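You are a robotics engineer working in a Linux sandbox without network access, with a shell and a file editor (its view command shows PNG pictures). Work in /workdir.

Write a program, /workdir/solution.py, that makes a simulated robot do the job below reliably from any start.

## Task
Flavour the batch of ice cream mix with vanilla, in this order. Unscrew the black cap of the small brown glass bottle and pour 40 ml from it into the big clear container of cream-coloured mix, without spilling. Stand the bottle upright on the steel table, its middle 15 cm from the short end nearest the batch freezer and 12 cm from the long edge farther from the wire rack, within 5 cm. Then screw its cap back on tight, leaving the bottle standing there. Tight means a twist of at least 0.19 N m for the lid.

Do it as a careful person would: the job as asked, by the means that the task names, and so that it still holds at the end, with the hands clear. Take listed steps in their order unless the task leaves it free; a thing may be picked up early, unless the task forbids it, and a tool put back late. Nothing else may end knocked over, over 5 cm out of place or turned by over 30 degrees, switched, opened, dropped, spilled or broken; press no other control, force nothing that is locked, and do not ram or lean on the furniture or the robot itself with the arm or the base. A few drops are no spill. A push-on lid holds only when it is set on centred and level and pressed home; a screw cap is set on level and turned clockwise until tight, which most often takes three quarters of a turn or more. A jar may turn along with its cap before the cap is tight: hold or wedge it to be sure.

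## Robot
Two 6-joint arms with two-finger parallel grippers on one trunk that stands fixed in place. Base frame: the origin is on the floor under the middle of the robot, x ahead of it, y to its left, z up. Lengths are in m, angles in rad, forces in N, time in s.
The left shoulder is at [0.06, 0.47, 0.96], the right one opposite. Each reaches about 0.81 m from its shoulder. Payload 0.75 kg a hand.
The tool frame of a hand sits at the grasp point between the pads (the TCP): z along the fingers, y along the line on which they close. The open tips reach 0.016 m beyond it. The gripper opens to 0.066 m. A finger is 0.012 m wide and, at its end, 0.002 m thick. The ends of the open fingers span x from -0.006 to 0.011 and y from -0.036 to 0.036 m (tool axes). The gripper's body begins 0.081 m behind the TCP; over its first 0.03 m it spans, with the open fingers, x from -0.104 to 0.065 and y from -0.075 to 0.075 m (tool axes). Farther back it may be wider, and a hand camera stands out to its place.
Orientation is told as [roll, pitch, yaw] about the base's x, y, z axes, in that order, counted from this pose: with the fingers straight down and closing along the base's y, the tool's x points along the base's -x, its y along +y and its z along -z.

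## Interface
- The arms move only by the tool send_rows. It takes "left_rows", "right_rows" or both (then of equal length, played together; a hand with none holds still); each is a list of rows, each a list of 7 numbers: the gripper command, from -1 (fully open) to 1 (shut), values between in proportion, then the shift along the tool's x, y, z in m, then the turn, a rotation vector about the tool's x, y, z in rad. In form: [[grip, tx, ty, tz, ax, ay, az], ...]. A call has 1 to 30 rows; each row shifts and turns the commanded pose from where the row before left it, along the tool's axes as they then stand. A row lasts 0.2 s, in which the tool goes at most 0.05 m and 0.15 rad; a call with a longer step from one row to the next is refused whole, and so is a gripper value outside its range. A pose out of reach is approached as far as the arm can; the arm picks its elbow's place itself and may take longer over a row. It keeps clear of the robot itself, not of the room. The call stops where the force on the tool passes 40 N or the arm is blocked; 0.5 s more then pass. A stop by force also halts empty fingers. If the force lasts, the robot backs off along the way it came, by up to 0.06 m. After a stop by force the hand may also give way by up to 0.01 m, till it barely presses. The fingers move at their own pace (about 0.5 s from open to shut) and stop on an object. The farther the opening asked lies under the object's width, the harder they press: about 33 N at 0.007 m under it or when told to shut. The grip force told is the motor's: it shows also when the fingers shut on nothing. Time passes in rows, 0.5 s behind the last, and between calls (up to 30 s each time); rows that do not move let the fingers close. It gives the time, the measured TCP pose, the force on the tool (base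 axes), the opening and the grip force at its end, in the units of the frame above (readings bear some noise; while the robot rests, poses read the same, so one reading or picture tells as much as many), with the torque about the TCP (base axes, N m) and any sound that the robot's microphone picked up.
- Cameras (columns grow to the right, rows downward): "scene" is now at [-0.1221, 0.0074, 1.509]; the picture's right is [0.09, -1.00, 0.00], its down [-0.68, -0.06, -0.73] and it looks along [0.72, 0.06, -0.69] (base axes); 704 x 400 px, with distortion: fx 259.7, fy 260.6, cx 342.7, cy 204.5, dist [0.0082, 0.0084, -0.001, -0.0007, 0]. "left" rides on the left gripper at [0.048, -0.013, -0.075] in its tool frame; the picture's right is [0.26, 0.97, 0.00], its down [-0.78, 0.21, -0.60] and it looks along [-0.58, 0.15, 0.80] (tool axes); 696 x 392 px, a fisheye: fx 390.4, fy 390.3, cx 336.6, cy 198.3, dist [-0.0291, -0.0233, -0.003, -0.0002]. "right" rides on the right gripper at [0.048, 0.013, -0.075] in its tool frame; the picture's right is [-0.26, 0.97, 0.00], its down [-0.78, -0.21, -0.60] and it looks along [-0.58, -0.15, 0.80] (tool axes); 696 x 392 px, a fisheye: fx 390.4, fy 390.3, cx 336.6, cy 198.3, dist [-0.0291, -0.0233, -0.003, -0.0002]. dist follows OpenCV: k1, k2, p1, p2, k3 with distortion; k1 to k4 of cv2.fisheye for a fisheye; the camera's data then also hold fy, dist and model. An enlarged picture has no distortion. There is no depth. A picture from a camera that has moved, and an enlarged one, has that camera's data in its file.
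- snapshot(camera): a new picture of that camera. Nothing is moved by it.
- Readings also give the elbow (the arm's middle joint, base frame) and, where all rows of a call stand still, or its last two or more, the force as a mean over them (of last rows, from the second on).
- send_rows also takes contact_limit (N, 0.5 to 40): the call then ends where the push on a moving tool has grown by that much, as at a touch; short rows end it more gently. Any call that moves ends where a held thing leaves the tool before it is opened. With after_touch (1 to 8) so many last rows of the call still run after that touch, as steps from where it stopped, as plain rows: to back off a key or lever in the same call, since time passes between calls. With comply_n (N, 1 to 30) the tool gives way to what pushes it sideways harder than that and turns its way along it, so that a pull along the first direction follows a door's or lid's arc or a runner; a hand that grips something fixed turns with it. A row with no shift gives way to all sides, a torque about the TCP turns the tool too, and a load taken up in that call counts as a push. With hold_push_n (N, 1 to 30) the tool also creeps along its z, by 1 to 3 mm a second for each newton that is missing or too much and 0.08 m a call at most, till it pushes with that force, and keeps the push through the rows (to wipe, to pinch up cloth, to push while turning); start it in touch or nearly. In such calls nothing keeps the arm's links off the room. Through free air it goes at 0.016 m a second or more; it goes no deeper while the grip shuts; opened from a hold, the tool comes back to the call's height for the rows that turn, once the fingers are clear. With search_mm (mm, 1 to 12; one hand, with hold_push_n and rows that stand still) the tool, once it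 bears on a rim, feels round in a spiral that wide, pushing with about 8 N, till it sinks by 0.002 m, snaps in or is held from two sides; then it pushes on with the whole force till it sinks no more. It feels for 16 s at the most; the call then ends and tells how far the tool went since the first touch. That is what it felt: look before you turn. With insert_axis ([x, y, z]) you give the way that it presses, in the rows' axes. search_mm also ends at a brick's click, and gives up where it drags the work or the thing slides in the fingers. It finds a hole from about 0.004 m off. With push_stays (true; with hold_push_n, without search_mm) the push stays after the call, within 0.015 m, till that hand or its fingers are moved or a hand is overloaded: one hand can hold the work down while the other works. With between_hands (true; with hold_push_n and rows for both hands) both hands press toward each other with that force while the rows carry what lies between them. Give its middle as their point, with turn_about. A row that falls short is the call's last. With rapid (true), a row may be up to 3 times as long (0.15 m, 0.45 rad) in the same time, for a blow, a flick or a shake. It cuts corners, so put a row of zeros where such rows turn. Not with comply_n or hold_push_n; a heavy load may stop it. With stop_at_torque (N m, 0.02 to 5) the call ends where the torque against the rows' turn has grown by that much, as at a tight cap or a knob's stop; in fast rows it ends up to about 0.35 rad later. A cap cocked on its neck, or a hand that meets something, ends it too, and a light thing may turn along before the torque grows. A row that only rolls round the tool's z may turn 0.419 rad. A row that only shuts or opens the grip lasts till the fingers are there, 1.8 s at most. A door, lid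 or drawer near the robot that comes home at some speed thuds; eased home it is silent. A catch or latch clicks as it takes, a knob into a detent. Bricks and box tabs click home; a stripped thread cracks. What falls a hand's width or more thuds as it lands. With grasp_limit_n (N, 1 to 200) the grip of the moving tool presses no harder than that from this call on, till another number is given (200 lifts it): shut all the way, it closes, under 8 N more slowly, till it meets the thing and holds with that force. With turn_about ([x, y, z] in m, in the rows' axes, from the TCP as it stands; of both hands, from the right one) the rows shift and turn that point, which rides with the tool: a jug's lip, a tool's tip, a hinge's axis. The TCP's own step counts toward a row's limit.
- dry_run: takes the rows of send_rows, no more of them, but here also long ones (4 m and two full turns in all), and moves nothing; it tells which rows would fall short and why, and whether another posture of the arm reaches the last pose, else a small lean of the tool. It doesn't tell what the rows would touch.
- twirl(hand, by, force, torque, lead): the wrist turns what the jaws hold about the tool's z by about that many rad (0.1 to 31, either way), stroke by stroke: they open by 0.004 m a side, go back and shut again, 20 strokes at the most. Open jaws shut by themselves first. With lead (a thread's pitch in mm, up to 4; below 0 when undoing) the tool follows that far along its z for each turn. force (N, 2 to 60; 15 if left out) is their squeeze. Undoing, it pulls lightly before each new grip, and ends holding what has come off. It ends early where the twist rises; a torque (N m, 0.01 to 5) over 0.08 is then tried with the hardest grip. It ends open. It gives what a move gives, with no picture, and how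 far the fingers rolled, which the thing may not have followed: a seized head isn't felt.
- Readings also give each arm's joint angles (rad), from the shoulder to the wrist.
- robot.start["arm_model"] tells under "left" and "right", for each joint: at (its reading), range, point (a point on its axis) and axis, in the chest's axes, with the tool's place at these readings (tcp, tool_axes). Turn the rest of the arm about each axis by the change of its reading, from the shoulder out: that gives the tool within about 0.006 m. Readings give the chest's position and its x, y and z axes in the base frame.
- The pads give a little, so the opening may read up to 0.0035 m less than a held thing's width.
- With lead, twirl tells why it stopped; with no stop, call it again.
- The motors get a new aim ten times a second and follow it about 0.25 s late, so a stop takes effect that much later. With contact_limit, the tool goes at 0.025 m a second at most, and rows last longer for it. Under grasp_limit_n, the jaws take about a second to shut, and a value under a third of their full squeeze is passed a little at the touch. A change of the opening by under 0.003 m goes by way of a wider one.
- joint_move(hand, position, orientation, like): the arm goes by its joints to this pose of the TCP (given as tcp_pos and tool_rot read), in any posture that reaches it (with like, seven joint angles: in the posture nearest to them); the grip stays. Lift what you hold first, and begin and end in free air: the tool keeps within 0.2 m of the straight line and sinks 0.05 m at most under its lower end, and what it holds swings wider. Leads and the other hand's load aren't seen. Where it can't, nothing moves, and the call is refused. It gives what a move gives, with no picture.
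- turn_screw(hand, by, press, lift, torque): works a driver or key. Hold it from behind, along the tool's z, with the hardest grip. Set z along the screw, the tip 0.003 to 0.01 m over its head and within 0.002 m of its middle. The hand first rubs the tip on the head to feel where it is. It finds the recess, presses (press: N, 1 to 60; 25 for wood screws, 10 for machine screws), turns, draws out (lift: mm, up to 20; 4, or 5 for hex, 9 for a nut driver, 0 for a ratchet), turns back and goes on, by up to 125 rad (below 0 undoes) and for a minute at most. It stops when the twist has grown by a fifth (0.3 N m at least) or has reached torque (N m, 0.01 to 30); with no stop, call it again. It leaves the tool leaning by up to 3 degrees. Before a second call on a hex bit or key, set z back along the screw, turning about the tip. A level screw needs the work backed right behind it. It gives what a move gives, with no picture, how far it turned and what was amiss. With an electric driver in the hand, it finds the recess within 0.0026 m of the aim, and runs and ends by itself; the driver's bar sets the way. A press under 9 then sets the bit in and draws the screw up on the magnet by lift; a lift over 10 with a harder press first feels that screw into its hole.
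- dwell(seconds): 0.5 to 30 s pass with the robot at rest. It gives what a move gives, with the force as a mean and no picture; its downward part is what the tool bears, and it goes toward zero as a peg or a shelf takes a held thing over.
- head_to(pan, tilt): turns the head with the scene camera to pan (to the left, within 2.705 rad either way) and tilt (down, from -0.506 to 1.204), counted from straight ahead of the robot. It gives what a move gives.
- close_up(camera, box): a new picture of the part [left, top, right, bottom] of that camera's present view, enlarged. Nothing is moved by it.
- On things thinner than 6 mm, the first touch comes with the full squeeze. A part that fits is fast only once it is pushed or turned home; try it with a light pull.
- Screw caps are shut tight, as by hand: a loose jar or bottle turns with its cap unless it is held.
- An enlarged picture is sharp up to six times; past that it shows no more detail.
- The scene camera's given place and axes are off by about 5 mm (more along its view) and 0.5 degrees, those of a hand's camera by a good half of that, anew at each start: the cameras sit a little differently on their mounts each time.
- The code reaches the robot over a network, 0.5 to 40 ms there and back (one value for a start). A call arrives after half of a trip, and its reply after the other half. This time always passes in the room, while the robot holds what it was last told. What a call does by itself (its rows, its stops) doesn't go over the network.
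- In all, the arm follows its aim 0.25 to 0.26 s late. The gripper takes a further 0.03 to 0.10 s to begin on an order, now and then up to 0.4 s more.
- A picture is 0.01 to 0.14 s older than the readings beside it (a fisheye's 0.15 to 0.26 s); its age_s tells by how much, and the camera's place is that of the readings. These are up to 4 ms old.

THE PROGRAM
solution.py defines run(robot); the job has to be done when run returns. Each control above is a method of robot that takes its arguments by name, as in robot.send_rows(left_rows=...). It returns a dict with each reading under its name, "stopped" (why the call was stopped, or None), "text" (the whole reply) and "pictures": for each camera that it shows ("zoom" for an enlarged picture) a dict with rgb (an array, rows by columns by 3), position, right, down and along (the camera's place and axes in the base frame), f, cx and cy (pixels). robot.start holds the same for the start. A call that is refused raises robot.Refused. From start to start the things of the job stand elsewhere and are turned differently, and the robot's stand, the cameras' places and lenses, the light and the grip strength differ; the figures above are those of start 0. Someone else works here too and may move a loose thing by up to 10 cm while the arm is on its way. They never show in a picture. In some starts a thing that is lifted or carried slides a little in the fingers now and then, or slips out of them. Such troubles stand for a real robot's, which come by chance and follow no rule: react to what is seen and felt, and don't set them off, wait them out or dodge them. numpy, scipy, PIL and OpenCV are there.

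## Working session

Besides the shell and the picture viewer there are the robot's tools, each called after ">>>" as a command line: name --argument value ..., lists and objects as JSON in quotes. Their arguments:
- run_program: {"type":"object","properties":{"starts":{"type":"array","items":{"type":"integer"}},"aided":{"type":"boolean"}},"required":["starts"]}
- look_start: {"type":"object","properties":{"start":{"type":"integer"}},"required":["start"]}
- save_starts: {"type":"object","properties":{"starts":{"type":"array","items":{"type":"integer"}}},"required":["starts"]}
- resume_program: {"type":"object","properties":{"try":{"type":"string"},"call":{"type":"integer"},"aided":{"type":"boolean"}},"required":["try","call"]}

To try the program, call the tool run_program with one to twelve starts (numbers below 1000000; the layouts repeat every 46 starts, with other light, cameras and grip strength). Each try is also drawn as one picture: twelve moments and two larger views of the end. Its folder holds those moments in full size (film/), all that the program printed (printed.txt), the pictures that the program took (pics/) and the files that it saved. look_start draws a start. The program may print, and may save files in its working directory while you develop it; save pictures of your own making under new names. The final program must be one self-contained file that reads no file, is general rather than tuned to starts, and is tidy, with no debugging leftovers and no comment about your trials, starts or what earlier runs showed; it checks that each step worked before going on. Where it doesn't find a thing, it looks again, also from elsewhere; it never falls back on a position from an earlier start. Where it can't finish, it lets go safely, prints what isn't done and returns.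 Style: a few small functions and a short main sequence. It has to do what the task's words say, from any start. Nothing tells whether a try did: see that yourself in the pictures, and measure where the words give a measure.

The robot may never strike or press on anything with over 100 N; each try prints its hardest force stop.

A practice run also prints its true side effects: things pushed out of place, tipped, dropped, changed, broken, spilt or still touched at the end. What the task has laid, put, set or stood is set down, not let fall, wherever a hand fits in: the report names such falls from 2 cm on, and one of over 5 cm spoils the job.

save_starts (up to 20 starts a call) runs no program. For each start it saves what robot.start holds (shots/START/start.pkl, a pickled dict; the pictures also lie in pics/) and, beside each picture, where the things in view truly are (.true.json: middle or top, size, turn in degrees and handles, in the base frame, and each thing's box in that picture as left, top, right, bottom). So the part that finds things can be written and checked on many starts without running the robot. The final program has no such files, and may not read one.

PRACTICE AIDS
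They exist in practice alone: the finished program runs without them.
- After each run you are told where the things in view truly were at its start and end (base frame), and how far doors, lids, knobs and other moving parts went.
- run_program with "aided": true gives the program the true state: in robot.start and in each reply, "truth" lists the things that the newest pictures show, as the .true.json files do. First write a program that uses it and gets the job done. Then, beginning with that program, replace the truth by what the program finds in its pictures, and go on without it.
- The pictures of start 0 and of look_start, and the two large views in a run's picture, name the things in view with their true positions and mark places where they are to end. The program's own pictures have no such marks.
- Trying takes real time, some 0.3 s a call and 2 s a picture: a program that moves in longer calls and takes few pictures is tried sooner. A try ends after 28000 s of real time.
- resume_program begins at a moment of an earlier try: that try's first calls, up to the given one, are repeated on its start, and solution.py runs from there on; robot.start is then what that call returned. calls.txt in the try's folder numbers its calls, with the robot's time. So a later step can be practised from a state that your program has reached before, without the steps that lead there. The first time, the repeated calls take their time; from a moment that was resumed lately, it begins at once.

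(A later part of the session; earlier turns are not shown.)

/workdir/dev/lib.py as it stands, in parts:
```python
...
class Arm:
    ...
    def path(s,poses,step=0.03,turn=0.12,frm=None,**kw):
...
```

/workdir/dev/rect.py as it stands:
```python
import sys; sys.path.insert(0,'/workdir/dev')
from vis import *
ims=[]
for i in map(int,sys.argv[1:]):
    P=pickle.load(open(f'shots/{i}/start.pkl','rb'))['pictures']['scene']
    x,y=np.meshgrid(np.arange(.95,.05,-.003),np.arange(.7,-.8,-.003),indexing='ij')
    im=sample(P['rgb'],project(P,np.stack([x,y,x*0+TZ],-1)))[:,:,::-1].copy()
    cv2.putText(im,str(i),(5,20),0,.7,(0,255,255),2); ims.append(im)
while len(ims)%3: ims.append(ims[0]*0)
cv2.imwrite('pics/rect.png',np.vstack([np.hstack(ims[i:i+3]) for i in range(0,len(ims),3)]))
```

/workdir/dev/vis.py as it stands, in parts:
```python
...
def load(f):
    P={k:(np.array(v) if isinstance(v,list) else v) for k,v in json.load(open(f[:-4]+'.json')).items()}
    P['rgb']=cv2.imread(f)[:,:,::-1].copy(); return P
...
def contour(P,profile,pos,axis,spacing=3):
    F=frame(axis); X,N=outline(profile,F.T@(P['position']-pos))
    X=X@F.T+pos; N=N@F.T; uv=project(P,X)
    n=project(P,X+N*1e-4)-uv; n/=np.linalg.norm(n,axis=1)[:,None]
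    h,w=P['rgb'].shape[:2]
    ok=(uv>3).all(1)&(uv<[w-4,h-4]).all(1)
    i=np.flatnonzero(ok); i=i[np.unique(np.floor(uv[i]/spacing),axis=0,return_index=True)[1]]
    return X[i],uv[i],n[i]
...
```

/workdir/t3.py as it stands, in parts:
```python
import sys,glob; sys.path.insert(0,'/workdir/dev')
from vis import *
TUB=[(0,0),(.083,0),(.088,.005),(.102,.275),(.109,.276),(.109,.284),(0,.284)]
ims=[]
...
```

View /workdir/pics/f.png

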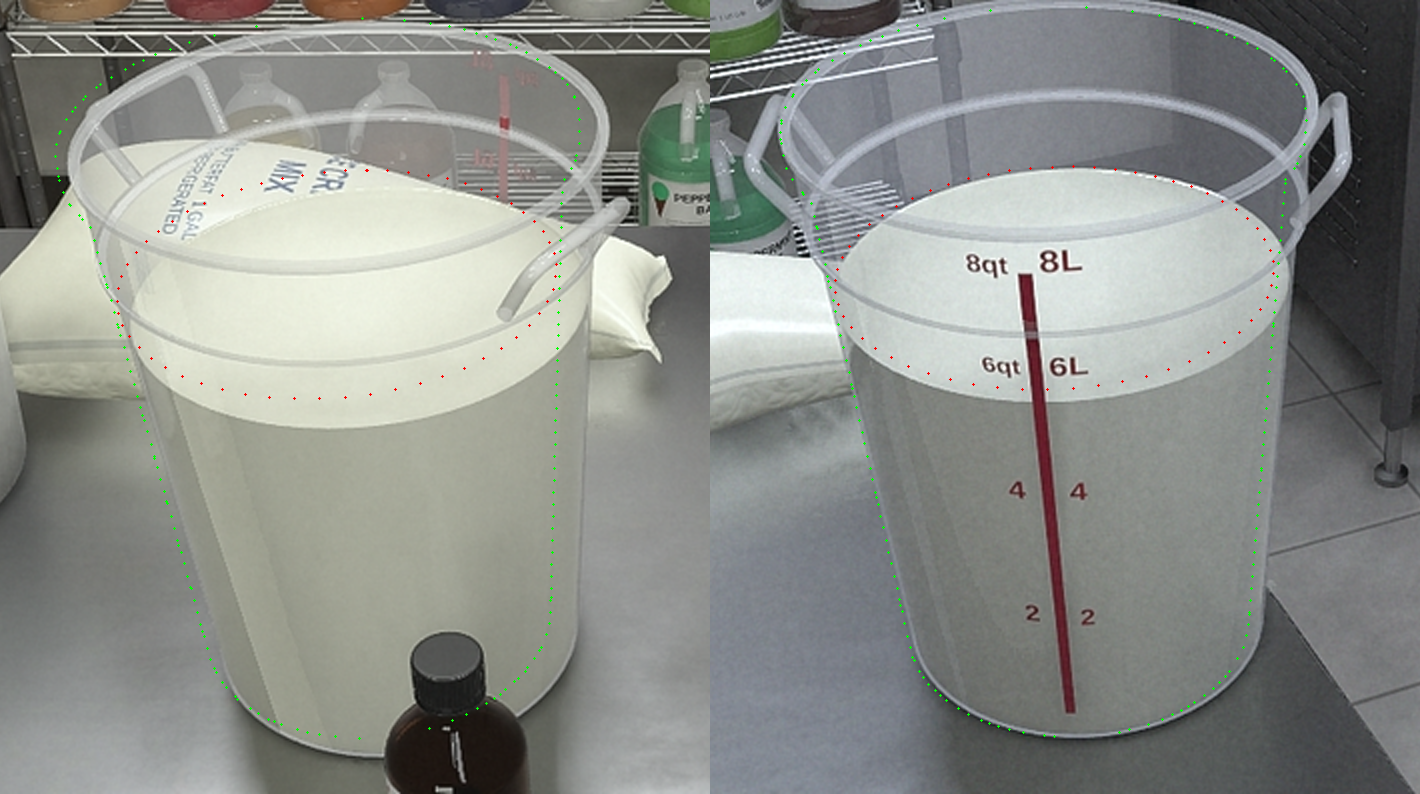

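```bash
mkdir -p /workdir/src; cd /workdir/src; cat > a_head.py <<'E'
"""Pour 40 ml of vanilla into the ice cream mix, stand the bottle at its place and cap it.

One hand (the worker) turns the cap and pours; the other (the helper) steadies the bottle.
Lengths are in m, angles in rad, volumes in ml; positions are in the base frame as the arms read it.
"""
from collections import namedtuple

import cv2
import numpy as np
from scipy.optimize import least_squares
from scipy.spatial.transform import Rotation

DOSE = 40.0
GOAL_ON_TABLE = (0.15, 0.12)        # from the short end, from the long edge
TABLE_Z = 0.89
UP = np.array([0.0, 0.0, 1.0])

# The round things, as (radius, height) outlines from the foot upward.
GLASS = [(0, 0), (.027, 0), (.0287, .001), (.0295, .003), (.0295, .083), (.029, .0868),
         (.0272, .091), (.0239, .095), (.0142, .1066), (.0123, .1095), (.0115, .113),
         (.0115, .1174), (.0144, .1177), (.0144, .1191), (.0115, .1194)]
OPEN_BOTTLE = GLASS + [(.0115, .135), (0, .135)]
CAPPED_BOTTLE = GLASS + [(.0115, .123), (.0146, .123), (.0146, .137), (.0137, .138), (0, .138)]
CAP = [(0, 0), (.0146, 0), (.0146, .014), (.0137, .015), (0, .015)]
CONTAINER = [(0, 0), (.087, 0), (.091, .004), (.105, .277), (.11, .278), (.11, .284), (0, .284)]


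class Trouble(Exception):
    """A step did not work and cannot be mended."""
E
cat > b_geom.py <<'E'


# ---------------------------------------------------------------- geometry

def unit(v):
    return np.asarray(v, float) / np.linalg.norm(v)


def turned(rotvec):
    return Rotation.from_rotvec(rotvec).as_matrix()


def heading(yaw):
    return np.stack([np.cos(yaw), np.sin(yaw), np.zeros_like(yaw)], -1)


def bearing(v):
    return np.arctan2(v[1], v[0])


def wrap(angle):
    return (angle + np.pi) % (2 * np.pi) - np.pi


def apart(a, b):
    """Distance as seen from above."""
    return np.linalg.norm((np.asarray(a) - b)[..., :2], axis=-1)


def frame(axis, toward=(0.3, 0.9, 0.1)):
    """Axes (as columns) with z along axis and x as near to toward as can be."""
    z = unit(axis)
    x = unit(toward - z * (z @ toward))
    return np.c_[x, np.cross(z, x), z]


def silhouette(shape, eye):
    """Points and outward normals of a round shape's outline seen from eye, in its own frame."""
    corners, samples, before = np.array(shape, float), [], None
    for a, b in zip(corners[:-1], corners[1:]):
        slope = np.arctan2(a[0] - b[0], b[1] - a[1])
        if before is not None:
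            samples += [(*a, t) for t in np.arange(before, slope, 0.02)]
        n = max(1, int(np.linalg.norm(b - a) / corners.max() * 170))
        samples += [(*(a + (b - a) * (i + .5) / n), slope) for i in range(n)]
        before = slope
    r, z, slope = np.array(samples).T
    cos = (np.cos(slope) * r + np.sin(slope) * (z - eye[2])) / (
        np.maximum(np.cos(slope), 1e-6) * np.hypot(*eye[:2]) + 1e-12)
    r, z, slope, cos = [np.tile(v[np.abs(cos) < 1], 2) for v in (r, z, slope, cos)]
    out = heading(bearing(eye) + np.arccos(cos) * np.repeat([1, -1], len(cos) // 2))
    points = out * r[:, None] + UP * z[:, None]
    normals = out * np.cos(slope)[:, None] + UP * np.sin(slope)[:, None]
    ray = (points - eye) / np.linalg.norm(points - eye, axis=1)[:, None]
    along = np.linspace(-1, 1, 121)[None, :, None] * corners.max()
    probe = (points + normals * 0.0004)[:, None] + ray[:, None] * along
    heights = corners[:, 1] + 1e-9 * np.arange(len(corners))
    radius = np.interp(probe[..., 2], heights, corners[:, 0], left=-1, right=-1)
    free = (apart(probe, 0) >= radius).all(1)
    return points[free], normals[free]


# ---------------------------------------------------------------- pictures

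def project(pic, points):
    d = np.asarray(points, float) - pic["position"]
    x, y, z = d @ pic["right"], d @ pic["down"], d @ pic["along"]
    k = pic.get("dist")
    if pic.get("model") == "fisheye":
        r = np.maximum(np.hypot(x, y), 1e-9)
        t = np.arctan2(r, z)
        scale = t * np.polyval([k[3], k[2], k[1], k[0], 1], t * t) / r
        a, b = x * scale, y * scale
    else:
        a, b = x / np.maximum(z, 1e-3), y / np.maximum(z, 1e-3)
        if k is not None:
            r2 = np.minimum(a * a + b * b, 4)
            gain = np.polyval([k[4], k[1], k[0], 1], r2)
            a, b = (a * gain + 2 * k[2] * a * b + k[3] * (r2 + 2 * a * a),
                    b * gain + 2 * k[3] * a * b + k[2] * (r2 + 2 * b * b))
    return np.stack([pic["cx"] + pic["f"] * a, pic["cy"] + pic.get("fy", pic["f"]) * b], -1)


def in_view(pic, uv):
    return ((uv > 3) & (uv < np.array(pic["rgb"].shape[1::-1]) - 4)).all(-1)


def tones(pic, blur=0.9):
    """Logarithmic colours, in which contrasts do not depend on the light."""
    return cv2.GaussianBlur(np.log(pic["rgb"].astype(np.float32) + 22), (0, 0), blur)


def sample(image, uv):
    uv = uv.astype(np.float32)
    return cv2.remap(image, uv[..., 0], uv[..., 1], cv2.INTER_LINEAR,
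                     borderMode=cv2.BORDER_REPLICATE)
E
cat > c_scene.py <<'E'


# ---------------------------------------------------------------- finding things from the head

class Table(namedtuple("Table", "corner axes")):
    """The corner between the freezer's end and the front edge, and the two edges' directions."""

    def point(self, along, inward):
        return self.corner + np.stack([along, inward], -1) @ self.axes

    def coordinates(self, point):
        return (point - self.corner) @ self.axes.T


def edge_map(pic, grey, origin, along, across, step):
    """Contrast across lines that run along `along`, on a square grid in the table's plane."""
    s = np.arange(-.9, .9, step)
    uv = project(pic, origin + s[:, None, None] * along + s[None, :, None] * across)
    plan = cv2.blur(sample(grey, uv), (2, 5))
    contrast = np.abs(np.roll(plan, 1, 1) - np.roll(plan, -2, 1))
    return np.where(in_view(pic, uv), np.sqrt(np.minimum(contrast, .5)), .15), s


def find_table(pic):
    """The table top's corner: two long square edges that both end there."""
    grey, step, best = tones(pic, 0.7).mean(2), 0.004, (0, None)
    origin = np.array([.3, 0, TABLE_Z])

    def ending(contrast):
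        total = np.cumsum(contrast, 0)
        ahead = (np.roll(total, -100, 0) - total) / 100
        near = (np.roll(total, -25, 0) - total) / 25
        behind = (total - np.roll(total, 15, 0)) / 15
        return np.maximum(.7 * ahead + .3 * near - .3 * behind, 0)

    for yaw in np.radians(np.arange(-70, 30, 1.0)):
        along, inward = heading(yaw + np.pi / 2), heading(yaw)
        front, s = edge_map(pic, grey, origin, along, inward, step)
        end, _ = edge_map(pic, grey, origin, inward, along, step)
        corner = origin + s[:, None, None] * along + s[None, :, None] * inward
        near_robot = (np.abs(corner[..., 0] - .33) < .16) & (np.abs(corner[..., 1] + .15) < .55)
        score = np.sqrt(ending(front) * ending(end).T) * near_robot
        i = np.unravel_index(score.argmax(), score.shape)
        if score[i] > best[0]:
            best = score[i], Table(corner[i], np.array([along, inward]))
    return best


def scan(pic, table, shape, inside, rate):
    """The best rated place for a round shape standing on the table.

    rate is given the colours just outside and inside the outline and at the `inside` points.
    """
    colours, eye, best = tones(pic), pic["position"], (-9, None)
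    step = max(0.003, max(shape)[0] / 16)
    for d in np.arange(.3, 1.1, step):
        points, normals = silhouette(shape, np.array([-d, 0, eye[2] - TABLE_Z]))
        keep = np.unique(np.floor(points / (1.6 * step)), axis=0, return_index=True)[1]
        edge, gap = points[keep], normals[keep] * 1.6 * np.hypot(d, .55) / pic["f"]
        yaw = np.arange(-1.3, 1.3, step / d)
        places = eye * [1, 1, 0] + UP * TABLE_Z + d * heading(yaw)
        spot = table.coordinates(places)
        on_table = ((spot > 0) & (spot < [.8, .6])).all(1) & in_view(pic, project(pic, places))
        if not on_table.any():
            continue
        places, axes = places[on_table], turned(yaw[on_table, None] * UP)
        score = rate(*[sample(colours, project(pic, places[:, None] + p @ axes.transpose(0, 2, 1)))
                       - np.median(colours[::8, ::8], (0, 1))
                       for p in (edge + gap, edge - gap, np.array(inside, float))])
        if score.max() > best[0]:
            best = score.max(), places[score.argmax()]
    return best


def rate_dark(outside, inside, body):
    contrast = np.clip((outside - inside).mean(2), -.1, .5).mean(1) * 2
    return contrast - np.clip(body[..., 1:].mean(2) + .8, 0, 1).mean(1)


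def rate_cream(outside, inside, body):
    contrast = np.minimum(np.linalg.norm(outside - inside, axis=2), .15).mean(1) / .15
    return contrast + np.clip((body[..., 1] - body[..., 2]) / .05, -1, 1).mean(1) * .4


def find_bottle(pic, table, shape):
    dark = [(-.012, y, .127) for y in (-.006, 0, .006)]
    dark += [(-.025, y, z) for y in (-.012, 0, .012) for z in (.01, .088, .095)]
    return scan(pic, table, shape, dark, rate_dark)


def find_container(pic, table):
    mix = [(-.09 * np.cos(a), .09 * np.sin(a), z)
           for a in np.linspace(-.9, .9, 7) for z in np.linspace(.03, .19, 6)]
    return scan(pic, table, CONTAINER, mix, rate_cream)
E
cd ..; cat > dev/tscene.py <<'E'
import pickle,json,time,sys
exec(''.join(open(f'/workdir/src/{n}.py').read() for n in ('a_head','b_geom','c_scene')))
for i in (map(int,sys.argv[1:]) if sys.argv[1:] else range(34)):
    P=pickle.load(open(f'shots/{i}/start.pkl','rb'))['pictures']['scene']
    T=json.load(open(f'shots/{i}/pics/000_scene.true.json'))['things']
    g=lambda n:[t for t in T if t['name']==n][0]
    s=g('lilac hand soap'); y=np.radians(s['yaw']-2); ax=np.array([heading(y+np.pi/2),heading(y)]); c=np.array(s['centre'])-np.array([.453,.245])@ax
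    t0=time.time(); q,tb=find_table(P); t1=time.time()
    qb,b=find_bottle(P,tb,CAPPED_BOTTLE); t2=time.time(); qc,k=find_container(P,tb)
    m=lambda v:np.round(v[:2]*1000).astype(int)
    print(i,'table %.2f'%q,m(tb.coordinates(c)),'yaw %.0f'%np.degrees(bearing(tb.axes[1])-y),'goal',m(tb.point(.15,.12)-c-np.array([.15,.12])@ax),'| bottle %.2f'%qb,m(b-g('vanilla extract bottle')['centre']),'| cont %.2f'%qc,m(k-g('clear mix container')['centre']),'t %.1f %.1f %.1f'%(t1-t0,t2-t1,time.time()-t2),flush=True)
E
python3 dev/tscene.py
```

```text
0 table 0.50 [6 2] yaw 0 goal [-2 -6] | bottle 0.58 [-4 -5] | cont 1.27 [-5 -7] t 6.3 3.8 1.2Traceback (most recent call last):
  File "/workdir/dev/tscene.py", line 7, in <module>
    s=g('lilac hand soap'); y=np.radians(s['yaw']-2); ax=np.array([heading(y+np.pi/2),heading(y)]); c=np.array(s['centre'])-np.array([.453,.245])@ax
  File "/workdir/dev/tscene.py", line 6, in <lambda>
    g=lambda n:[t for t in T if t['name']==n][0]
               ~~~~~~~~~~~~~~~~~~~~~~~~~~~~~~^^^
IndexError: list index out of range
```

```bash
cd /workdir; cat > dev/corners.py <<'E'
import json,numpy as np
def true_corner(T):
    g=lambda n:([t for t in T if t['name']==n]+[None])[0]
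    for n,uv,y0 in (('lilac hand soap',(.453,.245),2),('tall white ice cream tub',(.671,.22),-90),('big white pail',(.671,.22),-20)):
        s=g(n)
        if s:
            y=np.radians(round((s['yaw']-y0+180)%360/45)*45-180); ax=np.array([[-np.sin(y),np.cos(y),0],[np.cos(y),np.sin(y),0]])
            c=np.array(s['centre'])-np.array(uv)@ax; c[2]=.89; return c,ax,y
E
python3 - <<'E'
s=open('/workdir/dev/tscene.py').read()
a=s.index("    s=g('lilac"); b=s.index("    t0=")
s=s[:a]+"    c,ax,y=true_corner(T)\n"+s[b:]
s=s.replace("exec(","sys.path.insert(0,'/workdir/dev')\nfrom corners import *\nexec(")
open('/workdir/dev/tscene.py','w').write(s)
E
OMP_NUM_THREADS=1 python3 dev/tscene.py $(seq 0 16) > /tmp/a.txt 2>&1 & OMP_NUM_THREADS=1 python3 dev/tscene.py $(seq 17 33) > /tmp/b.txt 2>&1; wait; cat /tmp/a.txt /tmp/b.txt
```

```text
0 table 0.50 [6 2] yaw 0 goal [-2 -6] | bottle 0.58 [-4 -5] | cont 1.27 [-5 -7] t 6.9 4.1 1.3
1 table 0.50 [11 -4] yaw 1 goal [ 2 -9] | bottle 0.82 [ 1 -6] | cont 1.21 [ 6 -8] t 5.8 3.1 1.0
2 table 0.47 [ 2 -4] yaw 0 goal [ 4 -2] | bottle 0.70 [ 8 -1] | cont 1.11 [ 3 -3] t 6.3 3.8 1.1
3 table 0.52 [-6  2] yaw 0 goal [-2  6] | bottle 0.63 [-3  1] | cont 1.08 [0 4] t 6.6 4.1 1.3
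4 table 0.47 [-4 10] yaw 0 goal [-10   4] | bottle 0.78 [-3  0] | cont 0.86 [-1 -3] t 6.8 4.0 1.4
Traceback (most recent call last):
  File "/workdir/dev/tscene.py", line 9, in <module>
    c,ax,y=true_corner(T)
    ^^^^^^
TypeError: cannot unpack non-iterable NoneType object
17 table 0.52 [5 1] yaw 1 goal [-3 -3] | bottle 0.66 [-1 -1] | cont 1.24 [ 4 -4] t 6.6 3.9 1.3
Traceback (most recent call last):
  File "/workdir/dev/tscene.py", line 9, in <module>
    c,ax,y=true_corner(T)
    ^^^^^^
TypeError: cannot unpack non-iterable NoneType object
```

```bash
cd /workdir; python3 - <<'E'
import json
for i in (5,13,18,31):
    T=json.load(open(f'shots/{i}/pics/000_scene.true.json'))['things']
    print(i,[(t['name'],t.get('centre',t.get('top')),t.get('yaw')) for t in T])
E
grep -h "prep table" -r runs/*/ --include=*.txt --include=*.json -o | sort | uniq -c | head
```

```text
5 [('vanilla extract bottle', [0.491, 0.037, 0.957], -3.0), ('clear mix container', [0.633, -0.23, 1.032], 127.0)]
13 [('vanilla extract bottle', [0.567, 0.132, 0.957], 35.0), ('clear mix container', [0.629, -0.188, 1.032], 20.0)]
18 [('vanilla extract bottle', [0.485, 0.028, 0.957], 144.0), ('clear mix container', [0.632, -0.211, 1.032], 134.0)]
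31 [('vanilla extract bottle', [0.374, -0.185, 0.957], 5.0), ('clear mix container', [0.627, -0.294, 1.032], -14.0), ('white tasting spoon', [0.521, 0.361, 0.951], -50.0), ('white tasting spoon', [0.53, 0.378, 0.946], -58.0), ('lid', [0.374, -0.185, 1.021], 5.0), ('caramel-stained tasting spoon', [0.541, 0.386, 0.943], -66.0), ('tub of tasting spoons', [0.54, 0.388, 0.946], -90.0), ('white tasting spoon', [0.554, 0.389, 0.946], -74.0), ('white tasting spoon', [0.574, 0.385, 0.952], -81.0), ('half-gallon tub lid', [0.6, 0.723, 1.155], -90.0), ('half-gallon tub', [0.6, 0.723, 1.079], -90.0), ('half-gallon tub', [0.6, 0.723, 1.06], -90.0), ('half-gallon tub', [0.6, 0.723, 1.041], -90.0), ('half-gallon tub', [0.6, 0.723, 1.022], -90.0), ('half-gallon tub', [0.6, 0.723, 1.003], -90.0), ('sealed sleeve of tub lids', [0.695, 0.555, 1.038], -66.0)]
```

```bash
cd /workdir; cat >> dev/corners.py <<'E'
    s=g('tub of tasting spoons')
    if s: return np.array([s['centre'][0]-.26,s['centre'][1]-.938,.89]),np.array([[0,1.,0],[1,0,0]]),0.
    y=-np.pi/4; return np.array([.233,-.092,.89]),np.array([[-np.sin(y),np.cos(y),0],[np.cos(y),np.sin(y),0]]),y
E
OMP_NUM_THREADS=1 python3 dev/tscene.py $(seq 5 18) > /tmp/a.txt 2>&1 & OMP_NUM_THREADS=1 python3 dev/tscene.py $(seq 19 33) > /tmp/b.txt 2>&1; wait; cat /tmp/a.txt /tmp/b.txt
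```

```text
5 table 0.54 [ 3 10] yaw 2 goal [-10  11] | bottle 0.74 [-7  4] | cont 1.05 [-15  15] t 7.0 3.0 0.9
6 table 0.51 [9 0] yaw 1 goal [-3 -7] | bottle 0.71 [-2 -9] | cont 1.00 [  2 -14] t 5.5 3.1 1.2
7 table 0.53 [ 3 -1] yaw 2 goal [-4  2] | bottle 0.71 [-8 -3] | cont 1.12 [-7 -2] t 6.3 3.5 0.9
8 table 0.54 [-6  6] yaw 0 goal [-6  6] | bottle 0.77 [-3  4] | cont 1.18 [9 0] t 7.1 4.1 1.4
9 table 0.45 [-6  6] yaw -2 goal [0 2] | bottle 0.78 [ 3 -5] | cont 1.01 [12 -3] t 6.9 4.0 1.5
10 table 0.42 [-267  -29] yaw 4 goal [ -1 276] | bottle 0.75 [-2  4] | cont 0.76 [32 59] t 7.5 4.0 1.2
11 table 0.52 [0 2] yaw 0 goal [-2  0] | bottle 0.89 [ 0 -4] | cont 1.26 [-4 -7] t 6.8 4.3 1.4
12 table 0.52 [ 1 -8] yaw 1 goal [5 1] | bottle 0.84 [ 0 -4] | cont 1.23 [ 3 -3] t 7.5 4.6 1.5
13 table 0.55 [ 0 22] yaw 0 goal [-15  16] | bottle 0.81 [-6 -3] | cont 0.97 [-13   1] t 7.5 4.5 1.5
14 table 0.45 [-3 -4] yaw 1 goal [1 5] | bottle 0.78 [-4 -2] | cont 0.96 [-2  2] t 7.9 3.6 1.3
15 table 0.53 [  1 -12] yaw -1 goal [14 -3] | bottle 0.39 [16 -1] | cont 1.28 [15  0] t 7.3 4.4 1.4
16 table 0.45 [16 -3] yaw -1 goal [  5 -18] | bottle 0.69 [ 6 -9] | cont 1.16 [ 10 -13] t 8.6 4.2 1.5
17 table 0.52 [5 1] yaw 1 goal [-3 -3] | bottle 0.66 [-1 -1] | cont 1.24 [ 4 -4] t 7.7 4.3 1.2
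18 table 0.55 [ 3 -6] yaw 2 goal [2 0] | bottle 0.93 [11 -2] | cont 1.15 [14 -3] t 7.3 4.4 1.5
19 table 0.53 [-6 10] yaw 0 goal [-10   6] | bottle 0.69 [-9  3] | cont 1.20 [-15  -1] t 7.0 4.2 1.3
20 table 0.53 [ 4 -2] yaw 0 goal [ 2 -4] | bottle 0.63 [ 1 -3] | cont 1.21 [ 6 -1] t 6.5 2.9 0.9
21 table 0.50 [-2  4] yaw 0 goal [-4  2] | bottle 0.72 [-5  1] | cont 1.07 [-8 -2] t 5.3 3.9 0.9
22 table 0.55 [ 4 18] yaw 0 goal [-15  10] | bottle 0.93 [ 3 -5] | cont 1.01 [ 4 -5] t 5.2 3.4 1.1
23 table 0.51 [-11  -2] yaw 1 goal [-1 13] | bottle 0.60 [-8  8] | cont 1.00 [-6 13] t 6.7 3.9 1.2
24 table 0.50 [-258   13] yaw -2 goal [  2 254] | bottle 0.05 [-60  10] | cont 0.88 [268 242] t 6.7 3.8 1.3
25 table 0.50 [-11   0] yaw 1 goal [-3 13] | bottle 0.81 [-3  6] | cont 0.94 [-1  7] t 7.3 4.2 1.4
26 table 0.54 [-4  2] yaw 0 goal [-2  4] | bottle 0.81 [5 5] | cont 1.30 [9 0] t 7.4 4.6 1.4
27 table 0.52 [-3 -4] yaw -1 goal [7 1] | bottle 0.70 [ 5 -1] | cont 1.27 [11 -1] t 7.5 4.6 1.5
28 table 0.46 [-7 -4] yaw 1 goal [1 9] | bottle 0.58 [1 2] | cont 0.97 [-19  -3] t 8.0 4.6 1.4
29 table 0.52 [4 6] yaw 0 goal [-6 -4] | bottle 0.83 [-9 -8] | cont 1.09 [-11  -2] t 7.5 4.3 1.2
30 table 0.53 [ 1 -1] yaw 1 goal [-2  1] | bottle 0.95 [-3 -1] | cont 1.21 [7 5] t 8.0 4.3 1.4
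31 table 0.46 [-389   46] yaw -6 goal [ 10 378] | bottle 0.34 [442 655] | cont 0.86 [247 101] t 7.7 4.0 1.3
32 table 0.43 [-8  2] yaw 0 goal [-2  8] | bottle 0.84 [-7 -3] | cont 0.84 [-13  -1] t 7.1 4.8 1.5
33 table 0.53 [-9 -2] yaw 2 goal [ 7 12] | bottle 0.90 [16 14] | cont 1.02 [19 12] t 7.3 3.9 1.3
```

```bash
cd /workdir; python3 dev/rect.py 10 24 31 32 4 15
```

```text
(no output)
```

View /workdir/pics/rect.png

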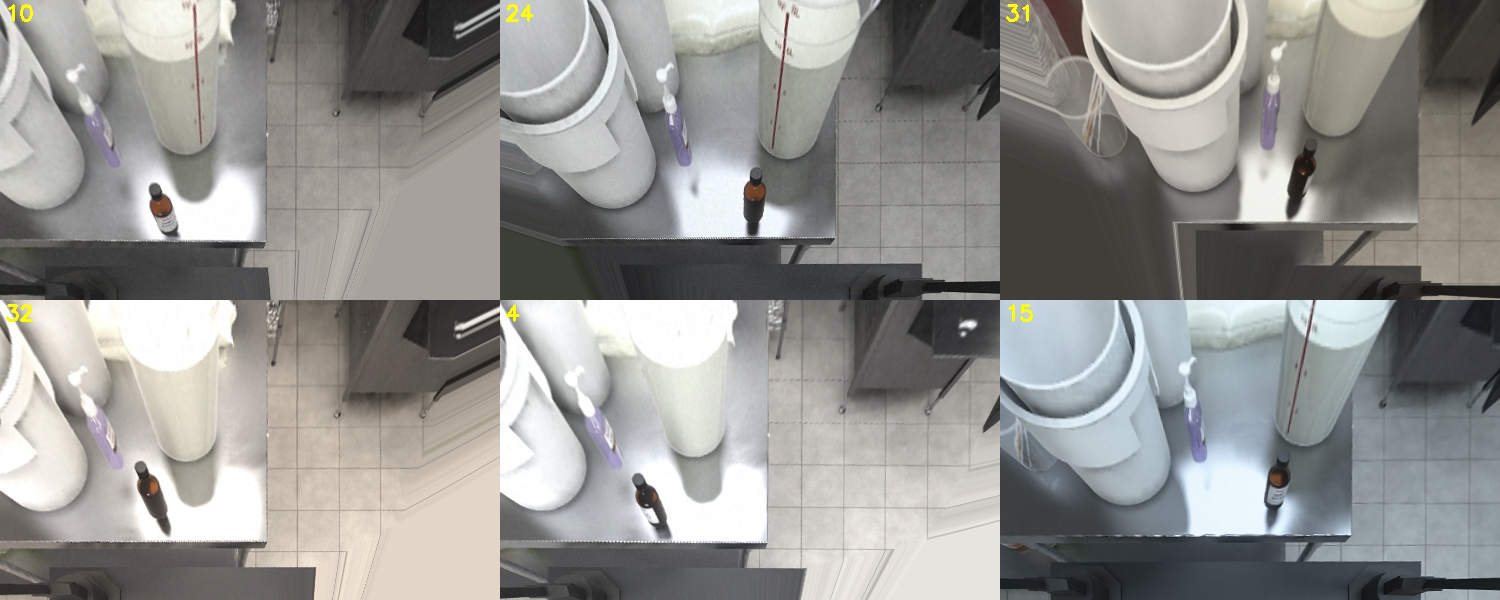

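```bash
cd /workdir; python3 - <<'E'
s=open('/workdir/src/c_scene.py').read()
a=s.index("def edge_map"); b=s.index("def scan")
s=s[:a]+'''def edge_ends(plan, seen):
    """How well an edge runs down the rows from each cell of a plan view, and ends there."""
    smooth = cv2.blur(plan, (2, 5))
    contrast = np.abs(np.roll(smooth, 1, 1) - np.roll(smooth, -2, 1))
    total = np.cumsum(np.where(seen, np.sqrt(np.minimum(contrast, .3)), .2), 0)
    ahead = [(np.roll(total, -n, 0) - total) / n for n in (100, 25)]
    behind = (total - np.roll(total, 30, 0)) / 30
    return .6 * ahead[0] + .4 * ahead[1] - .6 * behind


def find_table(pic):
    """The table top's corner, where two long square edges end: (score, Table)."""
    middle, s = np.array([.33, -.15, TABLE_Z]), np.arange(-.9, .9, .004)
    grid = np.stack(np.meshgrid(s, s, [0], indexing="ij"), -1)[:, :, 0]
    uv = project(pic, middle + grid)
    view = np.dstack([sample(tones(pic, 0.7).mean(2), uv), in_view(pic, uv)]).astype(np.float32)
    best = (0, None)
    for yaw in np.radians(np.arange(-70, 30)):
        axes = heading(np.array([yaw + np.pi / 2, yaw]))
        offset = grid[..., :2] @ axes
        plan = sample(view, (offset[..., 1::-1] - s[0]) / (s[1] - s[0]))
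        plan, seen = plan[..., 0], plan[..., 1] > .99
        score = edge_ends(plan, seen) + .7 * edge_ends(plan.T, seen.T).T
        score *= seen & (np.abs(offset[..., 0]) < .16) & (np.abs(offset[..., 1]) < .55)
        i = np.unravel_index(score.argmax(), score.shape)
        if score[i] > best[0]:
            best = score[i], Table(middle + offset[i], axes)
    return best


'''+s[b:]
open('/workdir/src/c_scene.py','w').write(s)
E
cat > dev/ttab.py <<'E'
import pickle,json,time,sys
sys.path.insert(0,'/workdir/dev')
from corners import *
src=''.join(open(f'/workdir/src/{n}.py').read() for n in ('a_head','b_geom','c_scene'))
src=src.replace("        i = np.unravel_index(score.argmax(), score.shape)\n","        i = np.unravel_index(score.argmax(), score.shape)\n        FAR.append((score*(apart(middle+offset,TC)>.04)).max())\n")
exec(src)
for i in (map(int,sys.argv[1:]) if sys.argv[1:] else range(34)):
    P=pickle.load(open(f'shots/{i}/start.pkl','rb'))['pictures']['scene']
    T=json.load(open(f'shots/{i}/pics/000_scene.true.json'))['things']
    c,ax,y=true_corner(T); TC=c; FAR=[]
    t0=time.time(); q,tb=find_table(P); t1=time.time()
    m=lambda v:np.round(v[:2]*1000).astype(int)
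    print(i,'table %.2f false %.2f'%(q,max(FAR)),m(tb.coordinates(c)),'yaw %.0f'%np.degrees(bearing(tb.axes[1])-y),'goal',m(tb.point(.15,.12)-c-np.array([.15,.12])@ax),'t %.1f'%(t1-t0),flush=True)
E
cat > par <<'E'
#!/bin/bash
# run a dev script over the saved starts on both CPUs
s=$1; shift; n=${1:-33}
OMP_NUM_THREADS=1 python3 $s $(seq 0 2 $n) > /tmp/a.txt 2>&1 & OMP_NUM_THREADS=1 python3 $s $(seq 1 2 $n) > /tmp/b.txt 2>&1; wait; cat /tmp/a.txt /tmp/b.txt | sort -n
E
chmod +x par; ./par dev/ttab.py
```

```text
0 table 0.74 false 0.63 [4 0] yaw 0 goal [ 0 -4] t 3.0
1 table 0.70 false 0.62 [8 0] yaw 0 goal [ 0 -8] t 3.1
2 table 0.70 false 0.66 [ 0 -6] yaw 0 goal [6 0] t 2.7
3 table 0.75 false 0.60 [-4  0] yaw 0 goal [0 4] t 2.7
4 table 0.71 false 0.58 [-2 12] yaw 0 goal [-12   2] t 2.7
5 table 0.69 false 0.56 [-4 26] yaw 0 goal [-16  21] t 2.7
6 table 0.73 false 0.55 [8 1] yaw 1 goal [-3 -6] t 2.7
7 table 0.71 false 0.64 [ 1 -2] yaw 2 goal [-3  3] t 2.7
8 table 0.75 false 0.59 [-8  8] yaw 0 goal [-8  8] t 2.7
9 table 0.68 false 0.57 [-6 -8] yaw 0 goal [8 6] t 2.7
10 table 0.63 false 0.63 [-10   8] yaw 0 goal [-8 10] t 2.8
11 table 0.74 false 0.62 [2 4] yaw 0 goal [-4 -2] t 2.7
12 table 0.71 false 0.62 [  5 -10] yaw 2 goal [ 5 -1] t 2.9
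13 table 0.71 false 0.52 [ 8 10] yaw 2 goal [-13   7] t 2.9
14 table 0.69 false 0.59 [-6  8] yaw 0 goal [-8  6] t 2.8
15 table 0.74 false 0.63 [  4 -16] yaw 0 goal [16 -4] t 2.8
16 table 0.65 false 0.59 [14 -6] yaw 0 goal [  6 -14] t 2.8
17 table 0.73 false 0.56 [ 4 -3] yaw 1 goal [ 0 -2] t 2.8
18 table 0.72 false 0.52 [ 4 -2] yaw 2 goal [-2  2] t 2.8
19 table 0.75 false 0.58 [-8 12] yaw 0 goal [-12   8] t 2.8
20 table 0.75 false 0.63 [6 0] yaw 0 goal [ 0 -6] t 2.8
21 table 0.73 false 0.62 [1 0] yaw 1 goal [-2  1] t 2.8
22 table 0.71 false 0.57 [ 4 18] yaw 0 goal [-16  10] t 2.7
23 table 0.73 false 0.64 [-12  -1] yaw 1 goal [-1 14] t 2.7
24 table 0.68 false 0.63 [ 12 -11] yaw 1 goal [  8 -10] t 2.8
25 table 0.71 false 0.63 [-12   5] yaw 1 goal [-8 14] t 2.8
26 table 0.74 false 0.59 [-2  0] yaw 0 goal [0 2] t 2.8
27 table 0.73 false 0.65 [  2 -11] yaw 1 goal [9 0] t 2.8
28 table 0.70 false 0.59 [-10   4] yaw 0 goal [-4 10] t 2.8
29 table 0.70 false 0.62 [6 8] yaw 0 goal [-8 -6] t 2.8
30 table 0.73 false 0.64 [-2  0] yaw 0 goal [0 2] t 2.7
31 table 0.65 false 0.59 [ 0 -2] yaw 0 goal [2 0] t 2.8
32 table 0.67 false 0.65 [-6  8] yaw 0 goal [-8  6] t 2.8
33 table 0.69 false 0.56 [-20  18] yaw 0 goal [ 1 27] t 2.8
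```

```bash
cd /workdir; cat > t3.py <<'E'
import pickle,json,time,sys
sys.path.insert(0,'/workdir/dev')
from corners import *
exec(''.join(open(f'/workdir/src/{n}.py').read() for n in ('a_head','b_geom','c_scene')))
ims=[]
for i in (5,33,13,22,15,16,23,31):
    P=pickle.load(open(f'shots/{i}/start.pkl','rb'))['pictures']['scene']
    T=json.load(open(f'shots/{i}/pics/000_scene.true.json'))['things']
    c,ax,y=true_corner(T); q,tb=find_table(P)
    s=np.arange(.3,-.08,-.001); v,u=np.meshgrid(s,s,indexing='ij')
    im=sample(P['rgb'],project(P,tb.point(u,v)))[:,:,::-1].copy()
    im[300,::6]=(0,255,0); im[::6,300]=(0,255,0)
    k=tb.coordinates(c); cv2.circle(im,(int(300-k[0]*1000),int(300-k[1]*1000)),3,(0,0,255),-1)
    cv2.putText(im,str(i),(5,20),0,.7,(0,255,255),2); ims.append(im)
cv2.imwrite('pics/f.png',np.vstack([np.hstack(ims[:4]),np.hstack(ims[4:])]))
E
python3 t3.py
```

```text
(no output)
```

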